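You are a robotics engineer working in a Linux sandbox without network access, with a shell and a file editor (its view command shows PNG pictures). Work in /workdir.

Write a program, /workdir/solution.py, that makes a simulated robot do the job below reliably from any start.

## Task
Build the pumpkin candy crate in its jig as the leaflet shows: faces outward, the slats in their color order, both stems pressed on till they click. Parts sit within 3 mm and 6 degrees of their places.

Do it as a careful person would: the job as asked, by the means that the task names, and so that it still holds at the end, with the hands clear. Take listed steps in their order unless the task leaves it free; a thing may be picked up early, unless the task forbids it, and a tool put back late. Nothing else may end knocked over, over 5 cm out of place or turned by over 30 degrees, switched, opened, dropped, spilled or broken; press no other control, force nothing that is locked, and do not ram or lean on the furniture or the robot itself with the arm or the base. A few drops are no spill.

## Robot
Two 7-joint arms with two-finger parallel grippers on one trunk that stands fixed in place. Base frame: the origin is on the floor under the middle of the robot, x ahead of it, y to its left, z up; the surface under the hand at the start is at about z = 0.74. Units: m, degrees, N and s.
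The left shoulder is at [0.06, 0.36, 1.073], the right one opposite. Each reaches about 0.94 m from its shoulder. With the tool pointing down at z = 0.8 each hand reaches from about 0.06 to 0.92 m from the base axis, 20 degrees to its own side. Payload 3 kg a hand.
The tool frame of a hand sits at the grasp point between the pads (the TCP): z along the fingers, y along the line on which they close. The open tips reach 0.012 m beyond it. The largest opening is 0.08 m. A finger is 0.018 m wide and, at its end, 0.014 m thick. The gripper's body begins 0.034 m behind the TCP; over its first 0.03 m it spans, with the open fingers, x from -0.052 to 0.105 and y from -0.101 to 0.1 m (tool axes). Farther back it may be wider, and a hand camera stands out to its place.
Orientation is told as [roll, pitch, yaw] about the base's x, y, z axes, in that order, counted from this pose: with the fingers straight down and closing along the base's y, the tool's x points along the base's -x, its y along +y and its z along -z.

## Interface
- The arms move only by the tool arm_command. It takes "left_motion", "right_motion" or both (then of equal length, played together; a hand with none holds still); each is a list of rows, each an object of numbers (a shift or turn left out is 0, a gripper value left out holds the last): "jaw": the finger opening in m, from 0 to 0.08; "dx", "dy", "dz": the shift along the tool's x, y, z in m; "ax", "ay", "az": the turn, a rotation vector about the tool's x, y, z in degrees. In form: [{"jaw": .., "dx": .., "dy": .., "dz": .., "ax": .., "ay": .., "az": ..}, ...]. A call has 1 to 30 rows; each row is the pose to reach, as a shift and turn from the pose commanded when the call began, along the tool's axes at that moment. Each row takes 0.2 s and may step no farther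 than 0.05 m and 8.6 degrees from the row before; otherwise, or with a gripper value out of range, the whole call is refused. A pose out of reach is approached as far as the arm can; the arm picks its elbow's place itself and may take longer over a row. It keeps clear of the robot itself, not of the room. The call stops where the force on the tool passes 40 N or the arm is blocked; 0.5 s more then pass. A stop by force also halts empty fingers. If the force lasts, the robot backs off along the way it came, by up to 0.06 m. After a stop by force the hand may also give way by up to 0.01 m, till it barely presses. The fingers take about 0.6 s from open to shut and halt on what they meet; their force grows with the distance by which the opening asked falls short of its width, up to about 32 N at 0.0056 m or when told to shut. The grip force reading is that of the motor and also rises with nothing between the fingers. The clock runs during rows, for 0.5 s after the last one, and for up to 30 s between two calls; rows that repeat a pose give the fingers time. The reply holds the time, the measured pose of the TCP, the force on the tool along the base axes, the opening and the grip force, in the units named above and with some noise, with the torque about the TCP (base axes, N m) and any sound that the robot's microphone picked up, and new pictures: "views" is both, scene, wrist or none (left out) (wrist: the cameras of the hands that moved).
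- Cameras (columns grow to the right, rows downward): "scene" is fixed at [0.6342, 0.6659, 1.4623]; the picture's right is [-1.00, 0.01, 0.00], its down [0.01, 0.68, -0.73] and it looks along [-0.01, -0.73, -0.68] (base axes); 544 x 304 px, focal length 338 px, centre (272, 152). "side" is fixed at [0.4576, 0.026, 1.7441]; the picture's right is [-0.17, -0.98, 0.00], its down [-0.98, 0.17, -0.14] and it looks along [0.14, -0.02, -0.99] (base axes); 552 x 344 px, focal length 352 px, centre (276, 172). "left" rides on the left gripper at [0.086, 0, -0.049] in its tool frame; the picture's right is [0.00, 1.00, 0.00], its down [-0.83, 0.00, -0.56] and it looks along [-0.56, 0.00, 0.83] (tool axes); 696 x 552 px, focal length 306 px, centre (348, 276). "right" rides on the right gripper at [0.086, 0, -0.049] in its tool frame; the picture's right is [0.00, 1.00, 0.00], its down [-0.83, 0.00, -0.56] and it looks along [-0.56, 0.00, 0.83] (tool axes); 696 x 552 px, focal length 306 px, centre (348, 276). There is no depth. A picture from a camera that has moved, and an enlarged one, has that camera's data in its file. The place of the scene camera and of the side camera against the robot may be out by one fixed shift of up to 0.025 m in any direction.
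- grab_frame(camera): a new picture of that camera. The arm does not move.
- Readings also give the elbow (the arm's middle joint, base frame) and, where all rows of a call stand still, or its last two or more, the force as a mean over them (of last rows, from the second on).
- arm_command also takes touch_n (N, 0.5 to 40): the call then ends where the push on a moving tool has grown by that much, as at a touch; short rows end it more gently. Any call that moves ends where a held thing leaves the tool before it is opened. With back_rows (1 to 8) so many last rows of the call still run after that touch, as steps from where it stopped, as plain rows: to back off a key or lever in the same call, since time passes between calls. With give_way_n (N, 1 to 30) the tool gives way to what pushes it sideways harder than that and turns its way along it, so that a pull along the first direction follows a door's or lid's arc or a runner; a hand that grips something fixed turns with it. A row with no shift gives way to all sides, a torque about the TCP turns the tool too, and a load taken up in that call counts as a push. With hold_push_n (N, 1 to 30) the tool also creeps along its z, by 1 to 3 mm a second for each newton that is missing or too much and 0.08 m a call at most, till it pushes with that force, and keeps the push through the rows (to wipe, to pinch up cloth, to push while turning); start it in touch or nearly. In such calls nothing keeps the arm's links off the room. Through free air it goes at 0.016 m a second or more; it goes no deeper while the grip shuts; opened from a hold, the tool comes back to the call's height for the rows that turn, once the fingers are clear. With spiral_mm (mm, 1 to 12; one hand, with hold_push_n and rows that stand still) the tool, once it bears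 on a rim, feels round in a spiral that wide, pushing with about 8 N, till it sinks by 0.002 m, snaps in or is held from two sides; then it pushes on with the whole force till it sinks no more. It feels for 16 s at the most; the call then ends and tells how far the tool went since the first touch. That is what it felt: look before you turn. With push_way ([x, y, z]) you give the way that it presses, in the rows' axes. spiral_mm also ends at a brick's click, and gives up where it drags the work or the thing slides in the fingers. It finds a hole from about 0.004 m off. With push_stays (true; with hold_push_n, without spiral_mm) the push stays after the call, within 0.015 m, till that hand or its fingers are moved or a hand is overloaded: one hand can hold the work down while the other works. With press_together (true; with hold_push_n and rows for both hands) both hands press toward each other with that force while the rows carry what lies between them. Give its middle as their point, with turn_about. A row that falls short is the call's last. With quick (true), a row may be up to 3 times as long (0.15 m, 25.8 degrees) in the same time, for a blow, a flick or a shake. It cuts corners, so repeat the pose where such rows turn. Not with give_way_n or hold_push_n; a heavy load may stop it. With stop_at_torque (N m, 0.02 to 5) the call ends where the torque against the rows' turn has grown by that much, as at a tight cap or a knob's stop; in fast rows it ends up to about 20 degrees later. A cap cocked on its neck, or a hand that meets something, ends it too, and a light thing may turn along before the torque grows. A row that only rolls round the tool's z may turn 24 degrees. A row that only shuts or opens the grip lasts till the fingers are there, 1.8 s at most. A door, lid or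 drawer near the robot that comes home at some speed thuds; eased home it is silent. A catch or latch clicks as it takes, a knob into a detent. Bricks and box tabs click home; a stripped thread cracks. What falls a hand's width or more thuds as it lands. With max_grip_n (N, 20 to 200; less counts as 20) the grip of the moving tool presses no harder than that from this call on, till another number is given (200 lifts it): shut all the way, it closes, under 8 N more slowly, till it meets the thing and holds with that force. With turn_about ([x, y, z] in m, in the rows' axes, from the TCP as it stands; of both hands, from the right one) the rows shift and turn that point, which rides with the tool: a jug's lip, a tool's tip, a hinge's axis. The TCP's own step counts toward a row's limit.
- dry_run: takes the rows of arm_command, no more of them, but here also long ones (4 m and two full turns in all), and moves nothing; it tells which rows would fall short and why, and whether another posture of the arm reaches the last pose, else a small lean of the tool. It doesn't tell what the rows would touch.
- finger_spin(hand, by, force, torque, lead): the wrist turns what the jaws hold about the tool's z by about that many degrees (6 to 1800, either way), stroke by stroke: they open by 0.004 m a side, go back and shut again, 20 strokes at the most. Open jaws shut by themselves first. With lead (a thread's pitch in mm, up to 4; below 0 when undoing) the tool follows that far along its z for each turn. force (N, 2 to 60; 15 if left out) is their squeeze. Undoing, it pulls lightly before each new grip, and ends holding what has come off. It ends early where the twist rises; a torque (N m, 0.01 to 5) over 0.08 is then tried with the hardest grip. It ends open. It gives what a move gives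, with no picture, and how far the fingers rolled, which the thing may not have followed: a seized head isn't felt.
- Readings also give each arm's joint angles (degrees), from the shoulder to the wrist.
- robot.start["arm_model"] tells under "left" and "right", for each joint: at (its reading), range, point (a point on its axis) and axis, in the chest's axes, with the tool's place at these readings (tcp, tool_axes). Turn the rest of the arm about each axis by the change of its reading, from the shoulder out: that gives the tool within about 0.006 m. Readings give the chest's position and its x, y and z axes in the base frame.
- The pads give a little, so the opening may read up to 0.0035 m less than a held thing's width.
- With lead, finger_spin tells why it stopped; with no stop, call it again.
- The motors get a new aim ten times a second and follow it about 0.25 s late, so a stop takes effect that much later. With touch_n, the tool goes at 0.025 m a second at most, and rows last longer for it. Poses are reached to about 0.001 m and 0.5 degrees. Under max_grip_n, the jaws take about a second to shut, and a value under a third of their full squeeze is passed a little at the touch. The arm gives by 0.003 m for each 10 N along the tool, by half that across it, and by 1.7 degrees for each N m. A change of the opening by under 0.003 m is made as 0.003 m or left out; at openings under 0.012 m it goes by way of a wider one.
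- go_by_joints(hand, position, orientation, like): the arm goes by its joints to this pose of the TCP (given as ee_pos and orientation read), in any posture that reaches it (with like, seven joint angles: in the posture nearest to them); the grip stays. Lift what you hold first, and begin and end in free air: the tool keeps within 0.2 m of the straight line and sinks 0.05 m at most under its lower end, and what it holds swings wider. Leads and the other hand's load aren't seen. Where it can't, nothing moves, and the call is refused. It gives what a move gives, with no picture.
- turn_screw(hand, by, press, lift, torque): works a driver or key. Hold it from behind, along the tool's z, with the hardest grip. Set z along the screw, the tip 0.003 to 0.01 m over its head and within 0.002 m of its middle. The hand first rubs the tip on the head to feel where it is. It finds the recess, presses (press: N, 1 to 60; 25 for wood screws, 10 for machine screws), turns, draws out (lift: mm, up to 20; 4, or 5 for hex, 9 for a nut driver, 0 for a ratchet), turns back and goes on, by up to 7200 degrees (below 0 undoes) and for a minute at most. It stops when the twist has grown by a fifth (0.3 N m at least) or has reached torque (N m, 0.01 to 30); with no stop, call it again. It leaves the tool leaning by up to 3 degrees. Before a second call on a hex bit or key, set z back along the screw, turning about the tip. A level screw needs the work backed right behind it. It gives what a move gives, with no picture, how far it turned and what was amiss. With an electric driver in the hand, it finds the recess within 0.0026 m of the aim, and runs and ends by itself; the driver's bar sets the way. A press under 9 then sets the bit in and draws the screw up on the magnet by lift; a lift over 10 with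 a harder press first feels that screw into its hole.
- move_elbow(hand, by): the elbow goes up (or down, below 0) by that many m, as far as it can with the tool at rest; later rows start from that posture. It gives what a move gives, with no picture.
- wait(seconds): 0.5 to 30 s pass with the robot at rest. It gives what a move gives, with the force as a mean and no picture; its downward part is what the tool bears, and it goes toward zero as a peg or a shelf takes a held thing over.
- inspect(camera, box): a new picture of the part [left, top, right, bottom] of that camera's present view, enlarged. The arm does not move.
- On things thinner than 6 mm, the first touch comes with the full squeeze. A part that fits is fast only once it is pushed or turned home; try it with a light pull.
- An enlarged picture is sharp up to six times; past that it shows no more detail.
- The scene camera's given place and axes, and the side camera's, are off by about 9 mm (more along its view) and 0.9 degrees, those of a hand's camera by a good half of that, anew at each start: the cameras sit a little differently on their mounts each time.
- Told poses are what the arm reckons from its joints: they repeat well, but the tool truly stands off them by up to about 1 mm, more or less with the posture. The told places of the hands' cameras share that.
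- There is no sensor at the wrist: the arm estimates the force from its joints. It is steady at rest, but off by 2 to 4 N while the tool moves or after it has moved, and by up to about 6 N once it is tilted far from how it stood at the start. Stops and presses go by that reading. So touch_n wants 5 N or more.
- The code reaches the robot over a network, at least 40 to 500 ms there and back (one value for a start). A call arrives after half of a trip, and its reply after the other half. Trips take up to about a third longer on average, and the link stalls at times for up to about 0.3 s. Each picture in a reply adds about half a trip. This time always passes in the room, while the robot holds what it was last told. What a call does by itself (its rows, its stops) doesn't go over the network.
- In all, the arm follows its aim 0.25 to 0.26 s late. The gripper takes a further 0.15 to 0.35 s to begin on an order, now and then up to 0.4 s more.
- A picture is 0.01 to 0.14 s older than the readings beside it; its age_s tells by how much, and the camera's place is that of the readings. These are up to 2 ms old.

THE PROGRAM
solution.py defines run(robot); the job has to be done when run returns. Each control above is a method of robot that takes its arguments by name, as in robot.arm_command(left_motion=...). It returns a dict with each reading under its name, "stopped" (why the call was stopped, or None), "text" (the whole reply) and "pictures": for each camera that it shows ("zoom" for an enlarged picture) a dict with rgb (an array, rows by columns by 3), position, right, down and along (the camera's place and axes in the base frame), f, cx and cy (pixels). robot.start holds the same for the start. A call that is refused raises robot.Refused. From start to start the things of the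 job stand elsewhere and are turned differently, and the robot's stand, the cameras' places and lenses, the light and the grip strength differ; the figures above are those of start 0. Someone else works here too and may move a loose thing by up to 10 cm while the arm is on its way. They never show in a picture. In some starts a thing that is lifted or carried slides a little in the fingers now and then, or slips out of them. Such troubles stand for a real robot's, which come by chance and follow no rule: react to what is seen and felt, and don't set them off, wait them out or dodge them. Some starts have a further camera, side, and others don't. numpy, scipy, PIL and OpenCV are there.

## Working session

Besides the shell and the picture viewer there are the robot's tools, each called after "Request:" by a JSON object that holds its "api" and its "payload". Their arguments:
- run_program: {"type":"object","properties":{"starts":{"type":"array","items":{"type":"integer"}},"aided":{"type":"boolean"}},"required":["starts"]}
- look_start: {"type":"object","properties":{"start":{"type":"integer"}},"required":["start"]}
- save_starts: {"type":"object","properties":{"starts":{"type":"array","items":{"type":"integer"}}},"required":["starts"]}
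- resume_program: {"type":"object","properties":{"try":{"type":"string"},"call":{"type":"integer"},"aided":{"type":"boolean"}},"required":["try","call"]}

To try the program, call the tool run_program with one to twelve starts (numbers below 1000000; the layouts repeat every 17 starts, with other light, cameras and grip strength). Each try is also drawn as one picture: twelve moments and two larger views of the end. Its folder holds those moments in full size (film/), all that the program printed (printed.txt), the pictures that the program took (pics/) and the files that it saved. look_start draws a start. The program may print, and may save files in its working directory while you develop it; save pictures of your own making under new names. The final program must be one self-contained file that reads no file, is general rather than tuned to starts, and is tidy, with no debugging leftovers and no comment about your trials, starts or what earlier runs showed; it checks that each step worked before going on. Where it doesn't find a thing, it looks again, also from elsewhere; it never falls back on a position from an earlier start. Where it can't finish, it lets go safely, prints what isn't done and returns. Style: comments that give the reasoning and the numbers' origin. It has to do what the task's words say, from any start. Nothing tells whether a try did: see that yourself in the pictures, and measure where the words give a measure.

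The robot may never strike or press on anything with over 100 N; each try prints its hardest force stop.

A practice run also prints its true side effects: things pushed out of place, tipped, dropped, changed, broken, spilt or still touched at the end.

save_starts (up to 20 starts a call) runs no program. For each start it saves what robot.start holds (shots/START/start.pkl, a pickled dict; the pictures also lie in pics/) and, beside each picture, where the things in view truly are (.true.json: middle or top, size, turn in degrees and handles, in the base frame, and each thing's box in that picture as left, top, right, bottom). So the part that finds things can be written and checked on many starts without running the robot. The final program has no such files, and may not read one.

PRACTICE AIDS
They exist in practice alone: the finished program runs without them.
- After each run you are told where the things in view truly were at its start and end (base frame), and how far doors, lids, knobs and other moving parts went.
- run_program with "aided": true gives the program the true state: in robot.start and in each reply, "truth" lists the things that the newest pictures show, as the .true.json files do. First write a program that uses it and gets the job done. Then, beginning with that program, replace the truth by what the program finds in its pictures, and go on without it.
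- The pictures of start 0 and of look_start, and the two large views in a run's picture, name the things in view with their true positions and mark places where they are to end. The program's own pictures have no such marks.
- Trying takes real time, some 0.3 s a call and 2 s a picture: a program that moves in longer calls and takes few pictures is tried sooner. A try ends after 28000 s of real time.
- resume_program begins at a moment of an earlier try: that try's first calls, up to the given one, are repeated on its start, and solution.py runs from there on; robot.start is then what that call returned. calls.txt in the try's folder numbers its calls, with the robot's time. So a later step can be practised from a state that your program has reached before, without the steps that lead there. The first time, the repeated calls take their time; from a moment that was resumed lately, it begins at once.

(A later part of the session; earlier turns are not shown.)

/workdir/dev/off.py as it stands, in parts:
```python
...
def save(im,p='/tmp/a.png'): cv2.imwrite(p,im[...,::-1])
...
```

```bash
cd /workdir && sed -n 330,700p src/f_job.py
```

```text
        raise Trouble('it is nowhere to be seen')

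    # ------------------------------------------------------------ moving a part

    def grasp(self, part, arm, grip):
        """Looks at the part once more from 60 mm off, and closes the fingers on it."""
        giver = self.holder(part)
        part.failed.append(part.world @ grip.T)  # till it has worked
        self.travel(arm, backed(part.world @ grip.T, 60), grip.opening)
        if giver:
            self.measure_held(part)
        else:
            self.confirm(part, arm, part.play)
        goal = part.world @ grip.T
        arm.move(backed(goal, 45))
        there = arm.feel_down(goal)
        # A stem that is met at a slant turns between the pads, to as little as its girth of 22. The pads give by 3.5.
        least = (22 if part in self.stems else grip.width) - 4
        if there and part in self.stems:
            arm.pinch(least)
        elif there:
            arm.set_jaws(0)
        if not there or not least < arm.opening < grip.width + 4:
            self.let_go(arm, grip, 60)
            part.lost = not giver
            raise Trouble('the fingers did not close on it')
        part.failed.pop()
        if giver:
            giver.unload()
        arm.load, arm.grip = part, replace(grip, T=grip.T @ pose(roll=-grip.skew), skew=0)
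        part.T, part.parent = inv(arm.grip.T), arm.tool

    def pick(self, part, plan):
        self.grasp(part, plan.arm, plan.grip)
        plan.arm.move(raised(plan.arm.tool.world, 25), step=6)

    def let_go(self, arm, grip, distance):
        arm.unload()
        arm.set_jaws(grip.opening)
        arm.move(backed(arm.tool.world, distance), step=10)

    def hand_over(self, part, plan):
        giver = self.other(plan.arm)
        self.travel(giver, plan.start @ inv(part.T))
        self.grasp(part, plan.arm, plan.grip)
        giver.set_jaws(giver.grip.opening)
        giver.move(giver.tool.world @ pose(z=-70), step=10)
        self.park(giver)

    def push(self, part, arm, T, shift):
        part.failed.append(T)  # till it has worked
        self.travel(arm, backed(T, 40), 0)
        there = arm.feel_down(T)
        begun = arm.tool.world
        if there and not arm.move(shift @ begun, step=4, touch=12):
            part.failed.pop()
        way = shift[:3, 3] / np.linalg.norm(shift[:3, 3])
        gone = max(0, (arm.tool.world - begun)[:3, 3] @ way - 4)
        part.T, part.lost = pose(*gone * way) @ part.T, True
        arm.move(backed(pose(*-2 * way) @ arm.tool.world, 50), step=5, touch=15)

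    def patches(self, part, spots):
        """Seats at those of the (pose, cost) spots that leave room round the part, best where it has not yet lain."""
        others = [body for body in self.scene(part) if body.shape not in (BOARD, TABLE)]
        spots = [(T, cost + 20 * sum(apart(T, laid)[0] < 30 for laid in part.laid)) for T, cost in spots]
        return [Seat(T.copy, 15, 0, cost=cost + (15 - gap) / 2, turns=[pose()])
                for T, cost in spots if (gap := clearance([Body(T, part.shape)], others, 15)) > 4]

    def lay_bys(self, stem):
        """Seats on the board at which a hand will have room to lean in over the stem's top and stand it up."""
        others = [body for body in self.scene(stem) if body in self.fixtures + self.stems]
        planner = Planner(stem, others + [Body(np.eye(4), CRATE)])
        return self.patches(stem, [(T, cost) for T, cost in LAY_BYS if any(
            planner.crowding(grip, T @ turn) < np.inf for grip, turn in product(RIGHTING_GRIPS, HALF_TURN))])

    def set_down(self, arm):
        """Lays the held part on a free patch of the board. It may roll or tip there, so it has to be found again."""
        part, planner = arm.load, Planner(arm.load, self.scene(arm.load))
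        X = put(part.world, part.shape.corners)
        as_it_hangs = [(pose(x, y, BOARD_Z, yaw=yaw) @ pose(*-X.mean(0)[:2], -X[:, 2].min()) @ part.world, 0)
                       for x, y, yaw in product((-180, -115, -50), range(-280, 281, 40), range(0, 360, 15))]
        plan = (part in self.stems and planner.place(arm, self.lay_bys(part))
                or planner.place(arm, self.patches(part, as_it_hangs)))
        if not plan:
            raise Trouble('there is nowhere to lay it')
        self.travel(arm, plan.goal(20) @ plan.grip.T)
        arm.move(plan.goal(0.5) @ plan.grip.T, step=3, touch=8)
        self.let_go(arm, arm.grip, 60)
        part.laid.append(plan.goal())
        part.lost = True

    def measure_held(self, part, play=GRIP_PLAY):
        """Looks at a held part with both cameras. If it isn't as it was, it has swung round between the pads."""
        start = part.T
        if self.measure(part, self.arms, play):
            return
        views = [self.frame(arm, put(part.parent.world, box(*[1.5 * part.size] * 3))) for arm in self.arms]
        swung = [self.try_pose(part, views, swing @ start, GRIP_PLAY) for swing in wheeled(6, *range(-120, 121, 15))]
        seen, T = max(swung, key=itemgetter(0))
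        part.T = T if seen > SEEN else start
        raise Trouble('it has swung round in the fingers' if seen > SEEN else 'it is not seen in the fingers')

    def line_up(self, part, arm, goal, play):
        """Brings the part to the goal, till the cameras find it within the joint's play of 0.4 mm.

        The arm itself scatters by more than that, so each time a little more is left to the chamfers.
        """
        for tolerance in (0.4, 0.5, 0.6, 0.7, 0.8, 1.0, 1.2, 1.4):
            arm.move(goal @ inv(part.T), step=6, touch=12)
            self.measure_held(part, play)
            miss = part.miss(goal)
            if np.abs(miss[:, :2].mean(0)).max() < tolerance and np.abs(miss).max() < tolerance + 0.8:
                return
        raise Trouble('it will not line up')

    def lower(self, part, plan, height):
        """Moves the part straight up or down to so far above its seat, and tells whether it got there."""
        arm = plan.arm
        arm.move(raised(arm.tool.world, plan.goal(height)[2, 3] - part.world[2, 3]), step=4, touch=12)
        self.measure_held(part)
        return np.abs(part.miss(plan.goal(max(height, 0)))).max() < 3.5  # caught on a rim, it lags by 6 or more

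    def bring_over(self, part, plan):
        """Carries the part to above its seat, and sets the other hand's camera to watch it from the side."""
        arm, seat, watcher = plan.arm, plan.seat, self.other(plan.arm)
        if seat.lead:
            self.travel(arm, pose(*seat.lead) @ plan.goal() @ inv(part.T), hover=True)
        self.travel(arm, plan.goal(seat.clear + 15) @ inv(part.T))
        stations = [(-watcher.sign * heading, slope, distance)
                    for distance, slope, heading in product((320, 390), (35, 45), (50, 35, 65, 20, 80))]
        self.watch(watcher, put(plan.goal(seat.entry), part.shape.corners.mean(0)), stations)
        self.measure_held(part)
        if (apart(part.T, inv(plan.grip.T)) > (3, 4)).any():
            held = replace(plan.grip, T=inv(part.T))
            if Planner(part, self.scene(part)).crowding(held, plan.goal(plan.drop)) == np.inf:
                raise Trouble('it has slid too far in the fingers')

    def insert(self, part, plan):
        arm, seat = plan.arm, plan.seat
        self.bring_over(part, plan)
        for aim in AIMS:
            self.line_up(part, arm, pose(*aim) @ plan.goal(seat.clear + 3), GRIP_PLAY)
            if seat.entry < seat.clear:  # down there the crate hides most of it
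                self.line_up(part, arm, pose(*aim) @ plan.goal(seat.entry + 3), FIRM_PLAY)
            # A long way down is begun with a short one: a part that has caught on a rim shows by lagging behind.
            if (seat.entry < 25 or self.lower(part, plan, seat.entry - 9)) and self.lower(part, plan, plan.drop or -1):
                self.let_go(arm, plan.grip, min(seat.clear + 30, 90))
                part.T = plan.goal()
                part.lost = not self.measure(part, self.arms, DROP_PLAY)
                return
            self.lower(part, plan, seat.clear + 10)
        raise Trouble('it will not go in')

    def carry_on(self, part, arm, seats):
        """Takes a held part one stage on: into a seat, or else to where it can be gripped anew."""
        planner, other = Planner(part, self.scene(part)), self.other(arm)
        plan = planner.place(arm, seats)
        if not plan and part not in self.stems:
            self.park(*self.arms)  # from here neither arm is in the way of the other's dry runs
            plan = (planner.place(arm, seats) or planner.relay(arm, other, seats)
                    or planner.relay(arm, other, finishers=planner.finishers([arm], seats))  # there and back
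                    or planner.relay(arm, other))
        if not plan:
            self.set_down(arm)
        elif plan.arm is arm:
            self.insert(part, plan)
        else:
            self.hand_over(part, plan)

    def take_for_seat(self, part, seats):
        """Picks the part up, unless it sits in a seat. Then it counts as placed, and this tells so."""
        for seat in seats:
            if part.sits(seat.where()):
                if part in self.stems:
                    self.press(part)
                self.placed[part] = seat
                return True
        planners = [Planner(part, self.scene(part), gap) for gap in (7, 3.5)]

        def plans():
            """Straight to a seat if it can be; else a stem is laid out anew, and any other part changes hands."""
            yield from (planner.fetch(self.arms, seats) for planner in planners)
            onward = ({'seats': self.lay_bys(part)} if part in self.stems
                      else {'finishers': planners[0].finishers(self.arms, seats)})
            yield from (planner.fetch(self.arms, **goal) for goal, planner in product((onward, {}), planners))
            yield Planner(part, self.scene(part), 3.5, daring=True).fetch(self.arms)

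        if plan := next(filter(None, plans()), None):
            self.pick(part, plan)
        elif push := planners[1].shove(self.arms):
            self.push(part, *push)
        else:
            part.lost = True
            raise Trouble('no hand can get at it')

    def take_aside(self, stem, _):
        """Picks a stem up now if it would be harder to get at beside the finished crate. Tells if there is no need."""
        if stem.world[0, 3] < -95:  # there it is open to the robot's side
            return True
        now, later = (Planner(stem, bodies, daring=True).fetch(self.arms, self.lay_bys(stem))
                      for bodies in (self.scene(stem), self.fixtures + [Body(np.eye(4), CRATE)]))
        if not now or later and later.cost < now.cost + 3:
            return True
        self.pick(stem, now)

    def deliver(self, part, seats, take):
        """Goes on from whatever state the part is in, held, lost or lying, till there is no more need to take it.

        Tells whether there was trouble on the way.
        """
        troubles = in_a_row = 0
        for _ in range(20):
            try:
                if in_a_row:
                    self.regroup()
                arm = self.holder(part)
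                if arm and in_a_row > 1:  # what has failed twice is begun afresh, with a new look and a new grip
                    self.set_down(arm)
                elif arm:
                    self.carry_on(part, arm, seats)
                else:
                    if part.lost:
                        self.find(part, seats)
                    self.park(*self.arms)
                    if take(part, seats):
                        return troubles > 0
                in_a_row = 0
            except (Trouble, self.robot.Refused) as trouble:
                print(f'Trouble with the {part.name}: {trouble}.')
                troubles, in_a_row = troubles + 1, in_a_row + 1
                if troubles == 7:
                    break
        raise Trouble(f'the {part.name} could not be put in place')

    def clicks(self):
        return self.left.clicks + self.right.clicks

    def press(self, stem):
        """Presses the stem on with shut fingertips, harder each time, till it clicks."""
        poses = [pose(*put(stem.world, (0, 0, 28 + 12)), yaw=yaw) @ DOWN for yaw in range(0, 360, 90)]
        arm, T = min(product(self.arms, poses), key=lambda way: strain(*way) + 0.01 * way[0].lean_and_yaw(way[1])[2])
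        self.travel(arm, raised(T, 30), 0)
        self.confirm(stem, arm, SEAT_PLAY)
        for push in (18, 27, 35, 35):  # such fits take 5 to about 25 N, and the arm itself stops at 40
            if self.clicks() <= len(set(self.stems) & set(self.placed)):
                arm.move(raised(T, 2))
                arm.move(raised(T, -26), step=1.5, touch=push)  # the arm gives by 3 mm for each 10 N
                arm.move(raised(T, 30))
        self.confirm(stem, arm, SEAT_PLAY)

    def between_ends(self, x, z):
        """The pose of a part that spans the two ends as they really stand, so far from their middles."""
        a, b = sorted((put(end.world, (x * end.world[0, 0], 0, 100)) for end in self.ends), key=lambda p: p[1])
        return pose(*(a + b)[:2] / 2, z, yaw=np.degrees(np.arctan2(*(b - a)[1::-1])))

    def stem_hole(self, side):
        return max((end.world @ STEM_HOLE for end in self.ends), key=lambda T: side * T[1, 3])

    def steps(self):
        """The leaflet's steps: the parts of each, and their seats."""
        # The ends' tenons are 15 long, and their faces look outward.
        yield self.ends, [Seat(partial(pose, 0, 82 * side, yaw=90 - 90 * side), 15, 15) for side in (1, -1)]
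        for level in range(3):
            z = 13 + 26 * level
            entry = 106 + 13 - z  # the slat's lower edge meets the grooves' lips at 106
            yield self.slats[2 * level:2 * level + 2], [
                Seat(partial(self.between_ends, x, z), entry, entry, drops=(0, 4, 8)) for x in (48, -48)]
        # A divider has only 2.5 mm to either side as its tenon passes the slats' top edges at 78.
        yield self.dividers, [Seat(partial(pose, 0, y), 78 + 15, 15, (6, 8, 10), lead=(-125, 0, 0)) for y in (24, -24)]
        # The dowel rests on the notches' floors at 98.5, below the ends' tops at 112.
        yield [self.dowel], [Seat(partial(self.between_ends, 0, 98.5 + 6), 13.5, 13.5)]
        # A stem's peg is 10 long, and is only pressed home once the hand has let go of it.
        yield self.stems, [Seat(partial(self.stem_hole, side), 10, 10, (1.5, 3.5), lead=(-110, 45 * side, -112))
                           for side in (1, -1)]

    def review(self):
        """Looks the crate over. A part that has been knocked out of its seat no longer counts as placed."""
        views = self.close_ups(np.array([0, 0, 70]), 130)
        for part, seat in list(self.placed.items()):
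            shown = sum(len(view.outline(part, self.scene())[0]) for view in views)
            if shown > 100 and support(views, part, self.scene()) < FAINT:
                seated = part.T
                with suppress(Trouble):
                    self.find(part, [seat])
                if part.lost or part.near(seated, 10):  # much of it is hidden, so only a clear sight elsewhere counts
                    part.T, part.lost = seated, False
                else:
                    print(f'The {part.name} is out of its place.')
                    del self.placed[part]

    def build(self):
        views = self.first_views = self.calibrate()
        self.sort_slats(views)
        with suppress(Trouble):  # a stem that isn't seen now is looked for again once the rack is empty
            for stem in self.stems:
                self.find(stem, views=views)
        self.park(*self.arms)
        order = [(part, parts, seats) for parts, seats in self.steps() for part in parts]
        for _ in range(len(order) + 4):  # up to four parts may have to be put in again
            part, parts, seats = next(entry for entry in order if entry[0] not in self.placed)
            for stem in self.stems:
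                if part in self.ends and not stem.lost:
                    self.deliver(stem, [], self.take_aside)
            seats = [seat for seat in seats if seat not in self.placed.values()]
            self.weigh(seats, [twin for twin in parts if twin is not part and twin not in self.placed], part)
            if self.deliver(part, seats, self.take_for_seat) or len(self.placed) == len(order):
                self.review()
            if len(self.placed) == len(order):
                return
        raise Trouble('parts keep coming out of their places')

    def weigh(self, seats, twins, part):
        """Gives each seat the cost of what taking it leaves for the part's twin."""
        for seat, other in zip(seats, seats[::-1]):
            seat.cost = 0
            for twin in twins:
                if not twin.lost:
                    plan = Planner(twin, self.scene(twin, part)).fetch(self.arms, [replace(other, cost=0)])
                    seat.cost = (plan.cost if plan else 50) + apart(twin.world, other.where())[0] / 30

    def leave(self):
        """Takes both hands clear. What one of them still holds is first laid on the board."""
        for arm in sorted(self.arms, key=lambda arm: arm.load is not None):
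            try:
                self.park(arm)
                if arm.load:
                    self.set_down(arm)
                    self.park(arm)
            except (Trouble, self.robot.Refused) as trouble:
                print(f'The {arm.side} hand could not withdraw: {trouble}.')

    def report(self):
        missing = [part.name for part in self.parts if part not in self.placed]
        if missing:
            return 'Not in place: ' + ', '.join(missing) + '.'
        return 'The crate is built.' if self.clicks() >= 2 else 'All parts are in place, but a stem did not click.'


def run(robot):
    job = Job(robot)
    try:
        job.build()
    except Exception as trouble:  # whatever went wrong, the hands still have to let go and withdraw
        print(f'Giving up: {trouble}.')
    job.leave()
    print(job.report())
```

```bash
cd /workdir && cat dev/off.py dev/dbg.py dev/ed.py; ls shots | head -80; ls shots/1000 shots/1000/pics; python3 - <<'E'
from PIL import Image
import glob
W=Image.new('RGB',(8*232,5*184))
for i,n in enumerate(range(1000,1020)):
    for k,s in enumerate(('left','right')):
        im=Image.open(glob.glob(f'/workdir/shots/{n}/pics/*{s}.png')[0]).convert('RGB').resize((232,184))
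        j=2*i+k; W.paste(im,(j%8*232,j//8*184))
W.save('/tmp/casts.png')
E
```

```text
import sys,glob,pickle,time
exec(''.join(open(f).read() for f in sorted(glob.glob('/workdir/src/*.py'))))
np.set_printoptions(precision=2, suppress=True, linewidth=200)
def six(T): return np.r_[T[:3, 3], Rotation.from_matrix(T[:3, :3]).as_euler('xyz', degrees=True)].round(1).tolist()
def load(path):
    d=pickle.load(open(path,'rb')); B=lambda l:[Body(T,globals()[n]) for n,T in l]
    scene=B(d['scene'])
    for b,t in zip(scene,d.get('tints',[])): b.tint=t
    views=[View(dict(rgb=cv2.imdecode(v['jpg'],1),f=v['f'],cx=v['c'][0],cy=v['c'][1]),Body(v['tool']),Body(v['mount']),B(v['hands'])) for v in d['views']]
    return views,scene[d['body']] if d['body'] is not None else None,scene
def draw(view, bodies, scene, k=1):
    im = cv2.resize(view.rgb,None,fx=k,fy=k,interpolation=cv2.INTER_CUBIC)
    for b in bodies:
        X, uv, n, w = view.outline(b, scene)
        for (u, v), q in zip((uv+.5)*k-.5, w):
            cv2.circle(im, (int(u * 16), int(v * 16)), 10, (0, 255, 255) if q == 1 else (255, 0, 255), -1, cv2.LINE_AA, 4)
    return im
def rect(view,T,xr,yr,ppm=4,grid=10,gain=1.0):
    a=np.arange(xr[0]*ppm,xr[1]*ppm)/ppm; b=np.arange(yr[1]*ppm,yr[0]*ppm,-1)/ppm
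    X=np.stack(np.broadcast_arrays(a[None,:],b[:,None],0.),-1)
    im=np.clip(sample(view.rgb.astype(np.float32),view.pixels(X,T))*gain,0,255).astype(np.uint8).copy()
    for g in range(-400,400,grid):
        u=int((g-xr[0])*ppm); v=int((yr[1]-g)*ppm)
        if 0<=u<im.shape[1]: im[::4,u]=(0,255,255); cv2.putText(im,str(g),(u+2,10),0,.35,(255,255,0))
        if 0<=v<im.shape[0]: im[v,::4]=(0,255,255); cv2.putText(im,str(g),(1,v-2),0,.35,(255,255,0))
    return im
def save(im,p='/tmp/a.png'): cv2.imwrite(p,im[...,::-1])
class Fake:
    class Refused(Exception): pass
    def __init__(s,n=0): s.start=pickle.load(open(f'/workdir/shots/{n}/start.pkl','rb'))
    def dry_run(s,**k): return {}
def fakejob(y0=10):
    j=Job(Fake()); j.stand.T=pose(-1,-y0); return j


# ======== practice only ========
import time, pickle, traceback, warnings
warnings.filterwarnings('ignore', 'Gimbal')
_run, _fit, _support = run, fit, support
_n = [0]; _J = [None]; _t0 = time.process_time()
np.set_printoptions(precision=2, suppress=True, linewidth=200)
def _log(*a): print(f'[{time.process_time() - _t0:5.0f}]', *a)
def _draw(view, bodies, scene):
    im = view.rgb.copy()
    for b in bodies:
        X, uv, n, w = view.outline(b, scene)
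        for (u, v), k in zip(uv, w):
            cv2.circle(im, (int(u * 16), int(v * 16)), 10, (0, 255, 255) if k == 1 else (255, 0, 255), -1, cv2.LINE_AA, 4)
    return im
def _show(views, body, s):
    _n[0] += 1
    j = _J[0]; scene = j.scene()
    ims = [_draw(v, [body] + [b for b in j.landmarks() if b is not body], scene) for v in views[:4]]
    cv2.imwrite(f'v{_n[0]:03d}.jpg', np.hstack([cv2.resize(i, (696, 552)) for i in ims])[..., ::-1], [1, 88])
    _dump(f'v{_n[0]:03d}.pkl', views, body, scene)
    _log(f'  v{_n[0]:03d} sup {s:.2f}', getattr(body, 'name', ''), _six(body.world), 'bias', *[offset(np.eye(4), v.tool.T)[:3].round(1) for v in views[:2]])
def _name(b): return next(k for k, v in globals().items() if v is b.shape)
def _dump(path, views, body, scene):
    pickle.dump(dict(views=[dict(jpg=cv2.imencode('.jpg', v.rgb, [1, 97])[1], f=v.f, c=v.centre + .5, tool=v.tool.world, mount=v.mount.T, hands=[(_name(b), b.world) for b in v.hands]) for v in views],
                     scene=[(_name(b), b.world) for b in scene], tints=[b.tint for b in scene], body=scene.index(body) if body in scene else None), open(path, 'wb'))
def _six(T): return np.r_[T[:3, 3], Rotation.from_matrix(T[:3, :3]).as_euler('xyz', degrees=True)].round(1).tolist()
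def _wrap(cls, name, after=None, before=None):
    f = getattr(cls, name, None)
    if f is None: return
    def g(self, *a, **k):
        if before: before(self, *a, **k)
        r = f(self, *a, **k)
        if after: after(self, r, *a, **k)
        return r
    setattr(cls, name, g)
def _truth(j, name):
    r = j.robot.grab_frame(camera='scene')
    return [(put(j.stand.T, np.array(t['centre']) * 1000 - AHEAD).round(0).tolist(), t['yaw'], t['tilt']) for t in r.get('truth', []) if name in t['name']]
_wrap(Job, '__init__', lambda j, r, robot: _J.__setitem__(0, j))
_wrap(Arm, 'note', lambda a, r, reply: setattr(a, 'force', np.array(reply.get(a.side + '_mean force', reply[a.side + '_contact_force']))))
def _cal(j, views):
    _log('kit', _six(pose(*AHEAD) @ inv(j.stand.T)), 'mounts', *[offset(MOUNT, a.mount.T) for a in j.arms], len(views), 'views; ends', [round(e.T[0, 0]) for e in j.ends])
    for k in range(0, len(views), 4): _show(views[k:k + 4], j.floor, support(views[k:k + 4], j.floor, j.scene()))
_wrap(Job, 'calibrate', _cal)
_wrap(Job, 'sort_slats', lambda j, r, v: _log('slats', [int(s.T[0, 3]) for s in j.slats]))
_wrap(Job, 'settle', lambda j, r, part, views, play: _show(views, part, r))
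_P = [None]
def _plan(j, part, p, tag='PLAN'):
    _P[0] = p
    g = p.goal(p.drop) @ p.grip.T if p.seat else p.start @ p.grip.T
    _log(f'call {_calls[0]}', tag, part.name, p.arm.side, 'cost', round(p.cost - (p.seat.cost if p.seat else 0), 1), 'drop', p.drop, 'w', round(p.grip.width), 'grip', _six(p.grip.T @ DOWN), 'from', _six(p.start @ p.grip.T @ DOWN), 'to', _six(g @ DOWN) if p.seat else None, 'slack', round(p.arm.slack(p.start @ p.grip.T)), round(p.arm.slack(g)))
_wrap(Job, 'pick', before=_plan)
_wrap(Job, 'hand_over', before=lambda j, part, p: _plan(j, part, p, 'HANDOVER'))
_wrap(Job, 'insert', before=lambda j, part, p: _plan(j, part, p, 'insert'))
_wrap(Job, 'push', before=lambda j, part, arm, T, s: _log(f'call {_calls[0]} PLAN PUSH', arm.side, _six(T @ DOWN), s[:3, 3].round().tolist()))
_wrap(Job, 'regroup', lambda j, r: _log('  regroup', _six(pose(*AHEAD) @ inv(j.stand.T))))
_wrap(Job, 'set_down', lambda j, r, arm: _log(f'call {_calls[0]} LAY', _six(arm.tool.world @ DOWN)))
def _held(j, r, part, *a):
    plan = _P[0]
    if not plan.seat: return
    _log('    off seat', offset(np.eye(4), pose(*-plan.goal()[:3, 3]) @ part.world @ inv(plan.goal()) @ pose(*plan.goal()[:3, 3])).round(1), 'in hand', offset(np.eye(4), part.T @ plan.grip.T).round(1), 'w', round(plan.arm.opening, 1), 'F', plan.arm.force)
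_wrap(Job, 'measure_held', _held)
_wrap(Job, 'find', before=lambda j, part, *a, **k: _log(f'call {_calls[0]} FIND', part.name), after=lambda j, r, part, *a, **k: _log('  found', _six(part.world), 'axis', part.world[:3, 2]))
_wrap(Job, 'survey', lambda j, r: (_n.__setitem__(0, _n[0] + 1), _dump(f'v{_n[0]:03d}.pkl', r, None, j.scene()), _log(f'  survey v{_n[0]:03d}')))
_wrap(Job, 'close_ups', lambda j, r, t, size: _log('  close-ups of', t.round(), len(r)))
def _rev(j):
    f = j.close_ups
    def g(t, size):
        views = f(t, size); del j.close_ups
        _show(views, j.floor, 0)
        _log('REVIEW', [(p.name[:3], sum(len(v.outline(p, j.scene())[0]) for v in views), round(support(views, p, j.scene()), 2)) for p in j.placed])
        return views
    j.close_ups = g
_wrap(Job, 'review', before=_rev)
_wrap(Job, 'press', before=lambda j, part: _log(f'call {_calls[0]} PRESS'))
_wrap(Arm, 'follow', lambda a, r, *x, **k: r and _log('   touch', a.side, a.force))
_calls = [0]
# drop bench: in aided tries only, the jaws open once somewhere on a part's first carry
BENCH = {}
_follow, _brng, _dropped = Arm.follow, [None], []
_due = {}
def _bench_pick(j, p, plan):
    if 'truth' not in j.robot.start: return
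    if _brng[0] is None: _brng[0] = np.random.default_rng(int(1e4 * sum(np.abs(j.robot.start['left_ee_pos']))) + BENCH.get('seed', 0))
    _due.clear()
    if _dropped.count(id(p)) < BENCH.get('again_' + p.kind.name, 1):
        _dropped.append(id(p))
        if _brng[0].random() < BENCH.get(p.name.replace(' ', '_'), BENCH.get(p.kind.name, 0)): _due[id(p)] = int(_brng[0].uniform(*BENCH.get('rows', (6, 24))))
_wrap(Job, 'pick', before=_bench_pick)
def _bench_follow(a, poses, jaw=None, touch=None):
    p = a.load
    if p and id(p) in _due and not touch and jaw is None:
        k = _due[id(p)]; _due[id(p)] -= len(poses)
        if k <= len(poses):
            del _due[id(p)]
            if k > 3: _follow(a, poses[:k - 3])
            m = a.rows(a.tool.world, (poses[max(0, k - 3):k + 1] + [poses[min(k, len(poses) - 1)]] * 8)[:8])
            for r in m[a.side + '_motion'][1:]: r['jaw'] = min(.08, a.grip.width / 1000 + .03)
            a.note(a.robot.arm_command(**m)); a.note(a.robot.wait(seconds=1))
            _log(f'call {_calls[0]} BENCH DROP', p.name, 'at', _six(p.world), k, len(poses))
            p.lost = True; a.unload(); a.set_jaws(a.grip.opening)
            _log('   BENCH truth', _truth(_J[0], p.name.split()[0]))
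            raise Trouble('it slipped from the fingers')
    return _follow(a, poses, jaw, touch)
Arm.follow = _bench_follow
def _found(j, r, part, *a, **k):
    if 'truth' in j.robot.start:
        c = put(part.world, (part.shape.low + part.shape.high) / 2)
        t = _truth(j, part.name.split()[0])
        _log('  found centre', c.round(), 'truth', sorted(t, key=lambda t: np.linalg.norm(t[0] - c))[:1])
_wrap(Job, 'find', _found)
class _Robot:
    def __init__(s, r): s._r = r
    def __getattr__(s, k):
        v = getattr(s._r, k)
        if k in ('arm_command', 'inspect', 'grab_frame', 'dry_run', 'wait', 'go_by_joints', 'move_elbow'):
            def g(**kw):
                _calls[0] += 1
                r = v(**kw)
                if k == 'dry_run':
                    for key in r:
                        if 'fall short' in key: _log('   dry', key[:5], r[key][:170])
                elif r.get('stopped') and 'as was asked' not in r['stopped']: _log('   STOP', r['stopped'][:120])
                if k in ('arm_command', 'go_by_joints', 'move_elbow'):
                    side = kw.get('hand') or ('left' if 'left_motion' in kw else 'right')
                    if k == 'go_by_joints': _log('      J', _calls[0], side, np.round(r[side + '_joint angles']).astype(int).tolist(), 'elbow', r[side + '_elbow'], 'at', r[side + '_ee_pos'], r[side + '_orientation'])
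                if _calls[0] > BENCH.get('stop', 1e9): raise RuntimeError('enough')
                if r.get('heard'): _log('   HEARD', r['heard'])
                return r
            return g
        return v
_deliver = Job.deliver
def _bench_deliver(j, part, seats, take):
    try: return _deliver(j, part, seats, take)
    except Trouble:
        if 'truth' not in j.robot.start or part in j.ends + j.slats[:4] or j.holder(part): raise
        _log('BENCH gives up on', part.name, _truth(j, part.name.split()[0])); j.park(*j.arms); j.placed[part] = seats[0] if seats else None; part.shape = Shape(box(1,1,1))
Job.deliver = _bench_deliver
_Tinit = Trouble.__init__
def _tr(self, *a):
    _Tinit(self, *a); _log(f'call {_calls[0]} TROUBLE', *a)
Trouble.__init__ = _tr
def run(robot):
    import sys, io
    out = sys.stdout; sys.stdout = buf = io.StringIO()
    try:
        _run(_Robot(robot))
    except Exception:
        traceback.print_exc(file=buf)
    finally:
        sys.stdout = out
    text = buf.getvalue(); open('log.txt', 'w').write(text)
    keep = [l[8:].replace('TROUBLE ', '').replace('call ', '')[:44] for l in text.splitlines() if 'TROUBLE' in l and 'slipped' not in l or 'Error' in l or 'STOP' in l and 'left the' not in l]
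    print('placed', len(_J[0].placed), 'calls', _calls[0], 'cpu', round(time.process_time() - _t0), 'drops', text.count('BENCH DROP'), '+', text.count('left the tool'), 'gave up', text.count('could not be put'), '|', ' |'.join(keep)[-140:])
A='src/a_geometry.py'; B='src/b_model.py'; C='src/c_vision.py'; D='src/d_arm.py'; P='src/e_plan.py'; F='src/f_job.py'; G='dev/dbg.py'
def sub(path, a, b, n=1):
    s=open(path).read(); assert a in s, (path,a); open(path,'w').write(s.replace(a,b,n))
def cut(path, a, b, new):
    s=open(path).read(); i=s.index(a); j=s.index(b,i); open(path,'w').write(s[:i]+new+s[j:])
0
1
10
1000
1001
1002
1003
1004
1005
1006
1007
1008
1009
1010
1011
1012
1013
1014
1015
1016
1017
1018
1019
11
12
13
14
15
16
2
3
4
5
6
7
8
9
shots/1000:
pics
start.pkl

shots/1000/pics:
000_left.json
000_left.png
000_left.true.json
000_right.json
000_right.png
000_right.true.json
000_scene.json
000_scene.png
000_scene.true.json
000_side.json
000_side.png
000_side.true.json
```

View /tmp/casts.png

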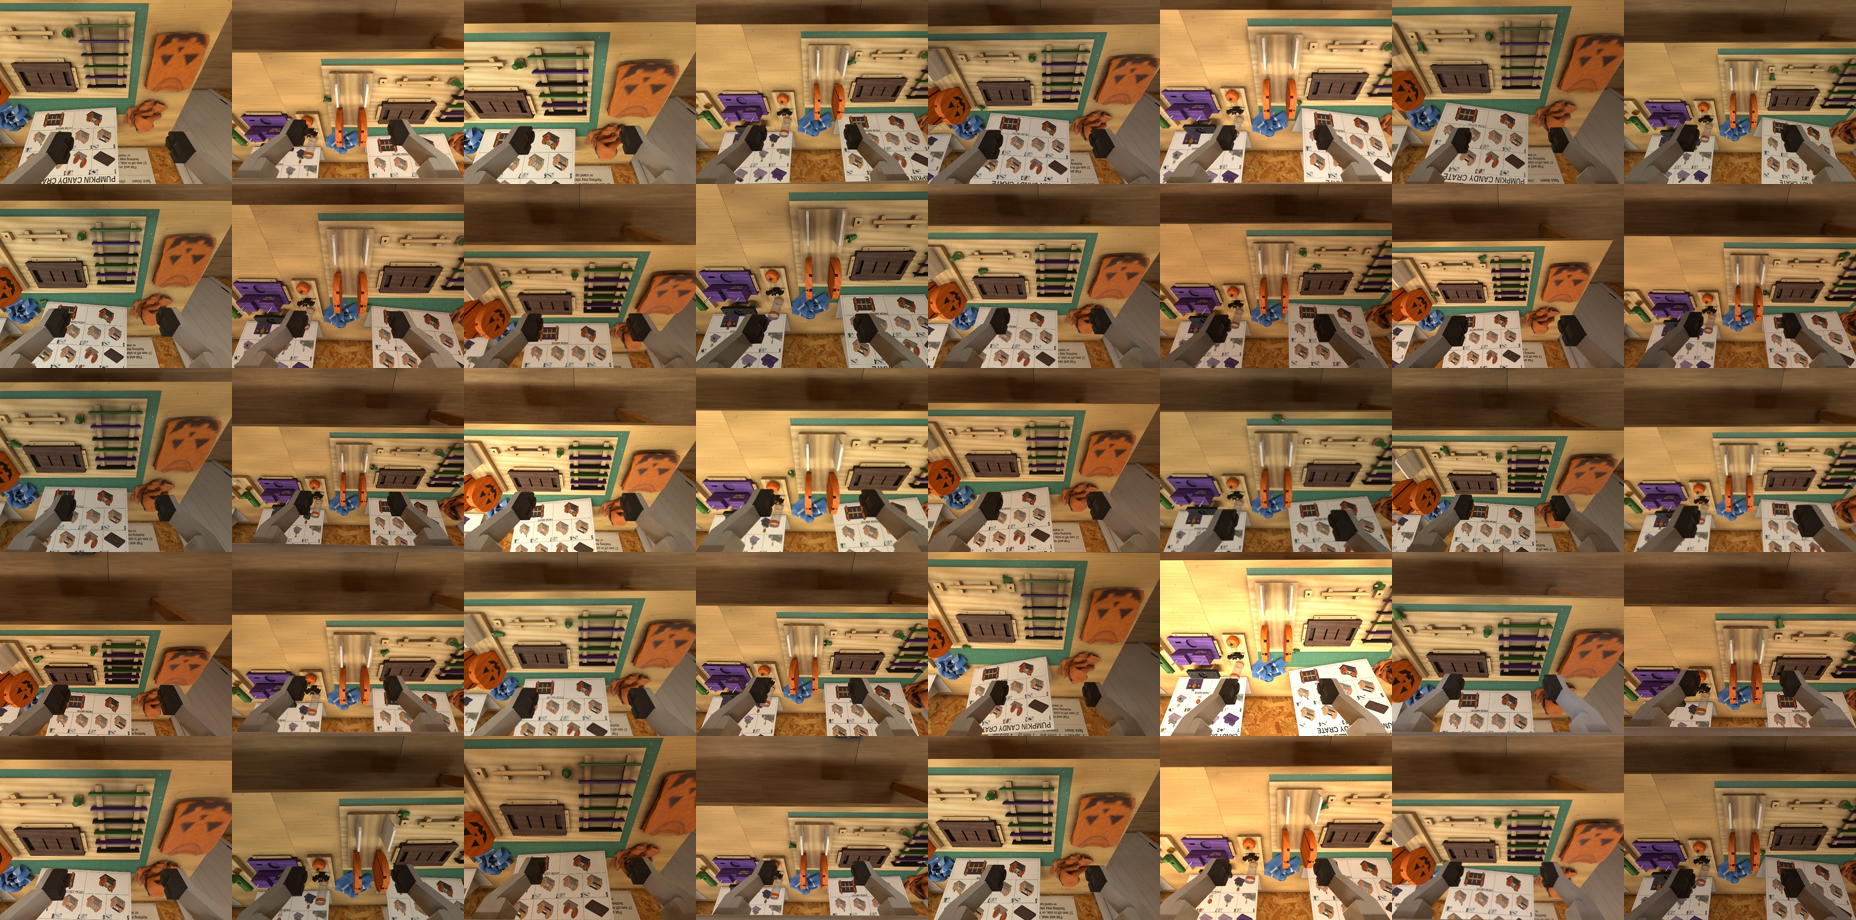

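```bash
cd /workdir && ls runs/038_start116 && ls runs/038_start116/pics | grep png | wc -l && cat runs/038_start116/printed.txt && grep -n inspect runs/038_start116/calls.txt | head -50 | cut -c1-140; python3 - <<'E'
from PIL import Image
import glob,os
P=sorted(glob.glob('/workdir/runs/038_start116/pics/*_zoom.png'),key=lambda p:int(os.path.basename(p).split('_')[0]))
W=Image.new('RGB',(6*290,4*230))
for j,p in enumerate(P[:24]):
    W.paste(Image.open(p).convert('RGB').resize((290,230)),(j%6*290,j//6*230))
print([os.path.basename(p)[:4] for p in P[:24]])
W.save('/tmp/a.png')
E
```

```text
calls.txt
film
film.png
pics
printed.txt
solution.py
422
Trouble with the green slat: it is not where it was.
Trouble with the green slat: it is not where it was.
Trouble with the green slat: it is not where it was.
Trouble with the dowel: it is not where it was.
Trouble with the dowel: it is not where it was.
Trouble with the dowel: it is not where it was.
Trouble with the stem: it is nowhere to be seen.
Trouble with the stem: it is nowhere to be seen.
Trouble with the stem: it is nowhere to be seen.
Trouble with the stem: it is nowhere to be seen.
Trouble with the stem: it is nowhere to be seen.
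Trouble with the stem: it is nowhere to be seen.
Trouble with the stem: it is nowhere to be seen.
Giving up: the stem could not be put in place.
Not in place: stem.
3:3 4.2 s inspect
4:4 4.3 s inspect
8:8 16.1 s inspect
11:11 19.7 s inspect
14:14 24.0 s inspect
17:17 28.3 s inspect
20:20 33.0 s inspect
25:25 43.4 s inspect
28:28 47.1 s inspect
31:31 51.4 s inspect
34:34 55.7 s inspect
37:37 60.7 s inspect
42:42 91.1 s inspect
45:45 95.8 s inspect
48:48 99.5 s inspect
51:51 104.7 s inspect
55:55 128.6 s inspect
58:58 132.8 s inspect
61:61 136.8 s inspect
65:65 154.9 s inspect
68:68 159.2 s inspect
71:71 163.3 s inspect
75:75 181.0 s inspect
78:78 185.3 s inspect
81:81 189.4 s inspect
90:90 207.9 s inspect
99:99 225.5 s inspect
100:100 225.8 s inspect
102:102 228.8 s inspect
103:103 229.0 s inspect
105:105 231.6 s inspect
106:106 231.8 s inspect
108:108 234.5 s inspect
109:109 234.7 s inspect
111:111 238.1 s inspect
112:112 238.3 s inspect
115:115 243.4 s inspect
116:116 243.7 s inspect
122:122 258.1 s inspect
131:131 275.2 s inspect
132:132 275.4 s inspect
134:134 278.1 s inspect
135:135 278.3 s inspect
137:137 280.7 s inspect
138:138 280.9 s inspect
140:140 284.1 s inspect
141:141 284.4 s inspect
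144:144 289.9 s inspect
145:145 290.1 s inspect
163:163 314.9 s inspect
['003_', '004_', '009_', '013_', '016_', '020_', '023_', '030_', '033_', '037_', '040_', '044_', '051_', '055_', '058_', '062_', '067_', '071_', '074_', '079_', '083_', '086_', '091_', '095_']
```

View /tmp/a.png

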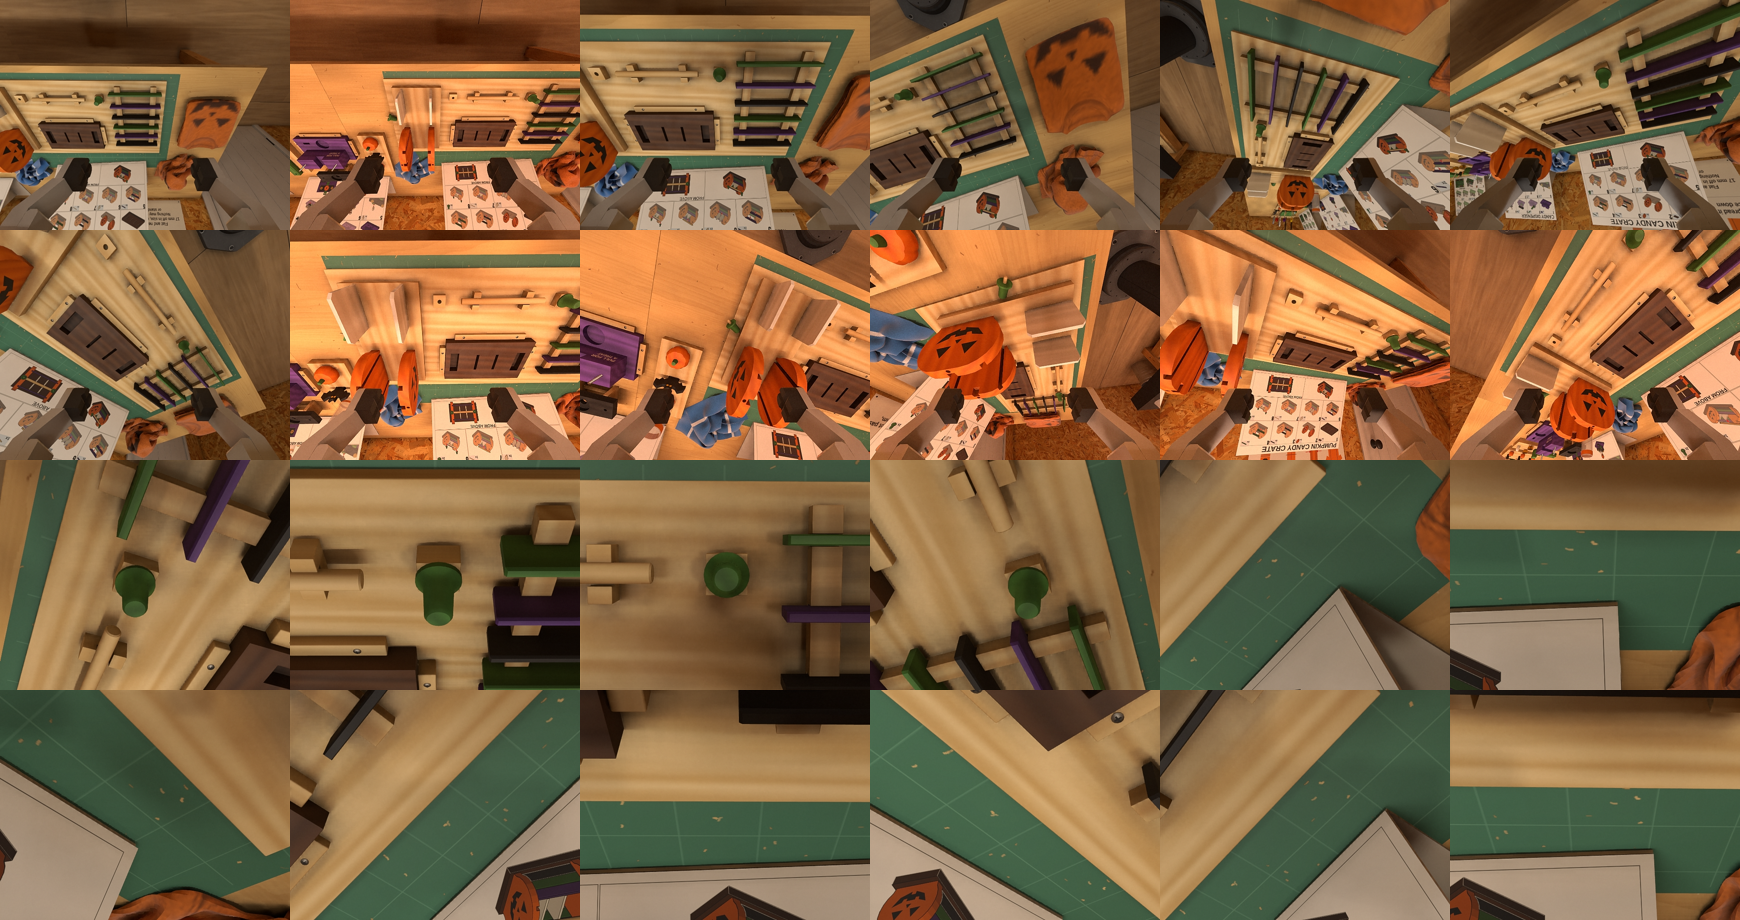

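Request:
{"api": "save_starts", "payload": {"starts": [1020,1021,1022,1023,1024,1025,1026,1027,1028,1029,1030,1031,1032,1033,1034,1035,1036,1037,1038,1039]}}

```text
shots/1020: start.pkl, pics/000_scene.true.json, pics/000_right.true.json, pics/000_left.true.json, pics/000_side.true.json
shots/1021: start.pkl, pics/000_scene.true.json, pics/000_right.true.json, pics/000_left.true.json, pics/000_side.true.json
shots/1022: start.pkl, pics/000_scene.true.json, pics/000_right.true.json, pics/000_left.true.json, pics/000_side.true.json
shots/1023: start.pkl, pics/000_scene.true.json, pics/000_right.true.json, pics/000_left.true.json, pics/000_side.true.json
shots/1024: start.pkl, pics/000_scene.true.json, pics/000_right.true.json, pics/000_left.true.json, pics/000_side.true.json
shots/1025: start.pkl, pics/000_scene.true.json, pics/000_right.true.json, pics/000_left.true.json, pics/000_side.true.json
shots/1026: start.pkl, pics/000_scene.true.json, pics/000_right.true.json, pics/000_left.true.json, pics/000_side.true.json
shots/1027: start.pkl, pics/000_scene.true.json, pics/000_right.true.json, pics/000_left.true.json, pics/000_side.true.json
shots/1028: start.pkl, pics/000_scene.true.json, pics/000_right.true.json, pics/000_left.true.json, pics/000_side.true.json
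shots/1029: start.pkl, pics/000_scene.true.json, pics/000_right.true.json, pics/000_left.true.json, pics/000_side.true.json
shots/1030: start.pkl, pics/000_scene.true.json, pics/000_right.true.json, pics/000_left.true.json, pics/000_side.true.json
shots/1031: start.pkl, pics/000_scene.true.json, pics/000_right.true.json, pics/000_left.true.json, pics/000_side.true.json
shots/1032: start.pkl, pics/000_scene.true.json, pics/000_right.true.json, pics/000_left.true.json, pics/000_side.true.json
shots/1033: start.pkl, pics/000_scene.true.json, pics/000_right.true.json, pics/000_left.true.json, pics/000_side.true.json
shots/1034: start.pkl, pics/000_scene.true.json, pics/000_right.true.json, pics/000_left.true.json, pics/000_side.true.json
shots/1035: start.pkl, pics/000_scene.true.json, pics/000_right.true.json, pics/000_left.true.json, pics/000_side.true.json
shots/1036: start.pkl, pics/000_scene.true.json, pics/000_right.true.json, pics/000_left.true.json, pics/000_side.true.json
shots/1037: start.pkl, pics/000_scene.true.json, pics/000_right.true.json, pics/000_left.true.json, pics/000_side.true.json
shots/1038: start.pkl, pics/000_scene.true.json, pics/000_right.true.json, pics/000_left.true.json, pics/000_side.true.json
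shots/1039: start.pkl, pics/000_scene.true.json, pics/000_right.true.json, pics/000_left.true.json, pics/000_side.true.json
```

Request:
{"api": "save_starts", "payload": {"starts": [1040,1041,1042,1043,1044,1045,1046,1047,1048,1049,1050,1051,1052,1053,1054,1055,1056,1057,1058,1059]}}

```text
shots/1040: start.pkl, pics/000_scene.true.json, pics/000_right.true.json, pics/000_left.true.json, pics/000_side.true.json
shots/1041: start.pkl, pics/000_scene.true.json, pics/000_right.true.json, pics/000_left.true.json, pics/000_side.true.json
shots/1042: start.pkl, pics/000_scene.true.json, pics/000_right.true.json, pics/000_left.true.json, pics/000_side.true.json
shots/1043: start.pkl, pics/000_scene.true.json, pics/000_right.true.json, pics/000_left.true.json, pics/000_side.true.json
shots/1044: start.pkl, pics/000_scene.true.json, pics/000_right.true.json, pics/000_left.true.json, pics/000_side.true.json
shots/1045: start.pkl, pics/000_scene.true.json, pics/000_right.true.json, pics/000_left.true.json, pics/000_side.true.json
shots/1046: start.pkl, pics/000_scene.true.json, pics/000_right.true.json, pics/000_left.true.json, pics/000_side.true.json
shots/1047: start.pkl, pics/000_scene.true.json, pics/000_right.true.json, pics/000_left.true.json, pics/000_side.true.json
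shots/1048: start.pkl, pics/000_scene.true.json, pics/000_right.true.json, pics/000_left.true.json, pics/000_side.true.json
shots/1049: start.pkl, pics/000_scene.true.json, pics/000_right.true.json, pics/000_left.true.json, pics/000_side.true.json
shots/1050: start.pkl, pics/000_scene.true.json, pics/000_right.true.json, pics/000_left.true.json, pics/000_side.true.json
shots/1051: start.pkl, pics/000_scene.true.json, pics/000_right.true.json, pics/000_left.true.json, pics/000_side.true.json
shots/1052: start.pkl, pics/000_scene.true.json, pics/000_right.true.json, pics/000_left.true.json, pics/000_side.true.json
shots/1053: start.pkl, pics/000_scene.true.json, pics/000_right.true.json, pics/000_left.true.json, pics/000_side.true.json
shots/1054: start.pkl, pics/000_scene.true.json, pics/000_right.true.json, pics/000_left.true.json, pics/000_side.true.json
shots/1055: start.pkl, pics/000_scene.true.json, pics/000_right.true.json, pics/000_left.true.json, pics/000_side.true.json
shots/1056: start.pkl, pics/000_scene.true.json, pics/000_right.true.json, pics/000_left.true.json, pics/000_side.true.json
shots/1057: start.pkl, pics/000_scene.true.json, pics/000_right.true.json, pics/000_left.true.json, pics/000_side.true.json
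shots/1058: start.pkl, pics/000_scene.true.json, pics/000_right.true.json, pics/000_left.true.json, pics/000_side.true.json
shots/1059: start.pkl, pics/000_scene.true.json, pics/000_right.true.json, pics/000_left.true.json, pics/000_side.true.json
```

Request:
{"api": "save_starts", "payload": {"starts": [1060,1061,1062,1063,1064,1065,1066,1067,1068,1069,1070,1071,1072,1073,1074,1075,1076,1077,1078,1079]}}

```text
shots/1060: start.pkl, pics/000_scene.true.json, pics/000_right.true.json, pics/000_left.true.json, pics/000_side.true.json
shots/1061: start.pkl, pics/000_scene.true.json, pics/000_right.true.json, pics/000_left.true.json, pics/000_side.true.json
shots/1062: start.pkl, pics/000_scene.true.json, pics/000_right.true.json, pics/000_left.true.json, pics/000_side.true.json
shots/1063: start.pkl, pics/000_scene.true.json, pics/000_right.true.json, pics/000_left.true.json, pics/000_side.true.json
shots/1064: start.pkl, pics/000_scene.true.json, pics/000_right.true.json, pics/000_left.true.json, pics/000_side.true.json
shots/1065: start.pkl, pics/000_scene.true.json, pics/000_right.true.json, pics/000_left.true.json, pics/000_side.true.json
shots/1066: start.pkl, pics/000_scene.true.json, pics/000_right.true.json, pics/000_left.true.json, pics/000_side.true.json
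shots/1067: start.pkl, pics/000_scene.true.json, pics/000_right.true.json, pics/000_left.true.json, pics/000_side.true.json
shots/1068: start.pkl, pics/000_scene.true.json, pics/000_right.true.json, pics/000_left.true.json, pics/000_side.true.json
shots/1069: start.pkl, pics/000_scene.true.json, pics/000_right.true.json, pics/000_left.true.json, pics/000_side.true.json
shots/1070: start.pkl, pics/000_scene.true.json, pics/000_right.true.json, pics/000_left.true.json, pics/000_side.true.json
shots/1071: start.pkl, pics/000_scene.true.json, pics/000_right.true.json, pics/000_left.true.json, pics/000_side.true.json
shots/1072: start.pkl, pics/000_scene.true.json, pics/000_right.true.json, pics/000_left.true.json, pics/000_side.true.json
shots/1073: start.pkl, pics/000_scene.true.json, pics/000_right.true.json, pics/000_left.true.json, pics/000_side.true.json
shots/1074: start.pkl, pics/000_scene.true.json, pics/000_right.true.json, pics/000_left.true.json, pics/000_side.true.json
shots/1075: start.pkl, pics/000_scene.true.json, pics/000_right.true.json, pics/000_left.true.json, pics/000_side.true.json
shots/1076: start.pkl, pics/000_scene.true.json, pics/000_right.true.json, pics/000_left.true.json, pics/000_side.true.json
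shots/1077: start.pkl, pics/000_scene.true.json, pics/000_right.true.json, pics/000_left.true.json, pics/000_side.true.json
shots/1078: start.pkl, pics/000_scene.true.json, pics/000_right.true.json, pics/000_left.true.json, pics/000_side.true.json
shots/1079: start.pkl, pics/000_scene.true.json, pics/000_right.true.json, pics/000_left.true.json, pics/000_side.true.json
```

Request:
{"api": "save_starts", "payload": {"starts": [1080,1081,1082,1083,1084,1085,1086,1087,1088,1089,1090,1091,1092,1093,1094,1095,1096,1097,1098,116]}}

```text
shots/1080: start.pkl, pics/000_scene.true.json, pics/000_right.true.json, pics/000_left.true.json, pics/000_side.true.json
shots/1081: start.pkl, pics/000_scene.true.json, pics/000_right.true.json, pics/000_left.true.json, pics/000_side.true.json
shots/1082: start.pkl, pics/000_scene.true.json, pics/000_right.true.json, pics/000_left.true.json, pics/000_side.true.json
shots/1083: start.pkl, pics/000_scene.true.json, pics/000_right.true.json, pics/000_left.true.json, pics/000_side.true.json
shots/1084: start.pkl, pics/000_scene.true.json, pics/000_right.true.json, pics/000_left.true.json, pics/000_side.true.json
shots/1085: start.pkl, pics/000_scene.true.json, pics/000_right.true.json, pics/000_left.true.json, pics/000_side.true.json
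shots/1086: start.pkl, pics/000_scene.true.json, pics/000_right.true.json, pics/000_left.true.json, pics/000_side.true.json
shots/1087: start.pkl, pics/000_scene.true.json, pics/000_right.true.json, pics/000_left.true.json, pics/000_side.true.json
shots/1088: start.pkl, pics/000_scene.true.json, pics/000_right.true.json, pics/000_left.true.json, pics/000_side.true.json
shots/1089: start.pkl, pics/000_scene.true.json, pics/000_right.true.json, pics/000_left.true.json, pics/000_side.true.json
shots/1090: start.pkl, pics/000_scene.true.json, pics/000_right.true.json, pics/000_left.true.json, pics/000_side.true.json
shots/1091: start.pkl, pics/000_scene.true.json, pics/000_right.true.json, pics/000_left.true.json, pics/000_side.true.json
shots/1092: start.pkl, pics/000_scene.true.json, pics/000_right.true.json, pics/000_left.true.json, pics/000_side.true.json
shots/1093: start.pkl, pics/000_scene.true.json, pics/000_right.true.json, pics/000_left.true.json, pics/000_side.true.json
shots/1094: start.pkl, pics/000_scene.true.json, pics/000_right.true.json, pics/000_left.true.json, pics/000_side.true.json
shots/1095: start.pkl, pics/000_scene.true.json, pics/000_right.true.json, pics/000_left.true.json, pics/000_side.true.json
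shots/1096: start.pkl, pics/000_scene.true.json, pics/000_right.true.json, pics/000_left.true.json, pics/000_side.true.json
shots/1097: start.pkl, pics/000_scene.true.json, pics/000_right.true.json, pics/000_left.true.json, pics/000_side.true.json
shots/1098: start.pkl, pics/000_scene.true.json, pics/000_right.true.json, pics/000_left.true.json, pics/000_side.true.json
shots/116: start.pkl, pics/000_scene.true.json, pics/000_right.true.json, pics/000_left.true.json, pics/000_side.true.json
```

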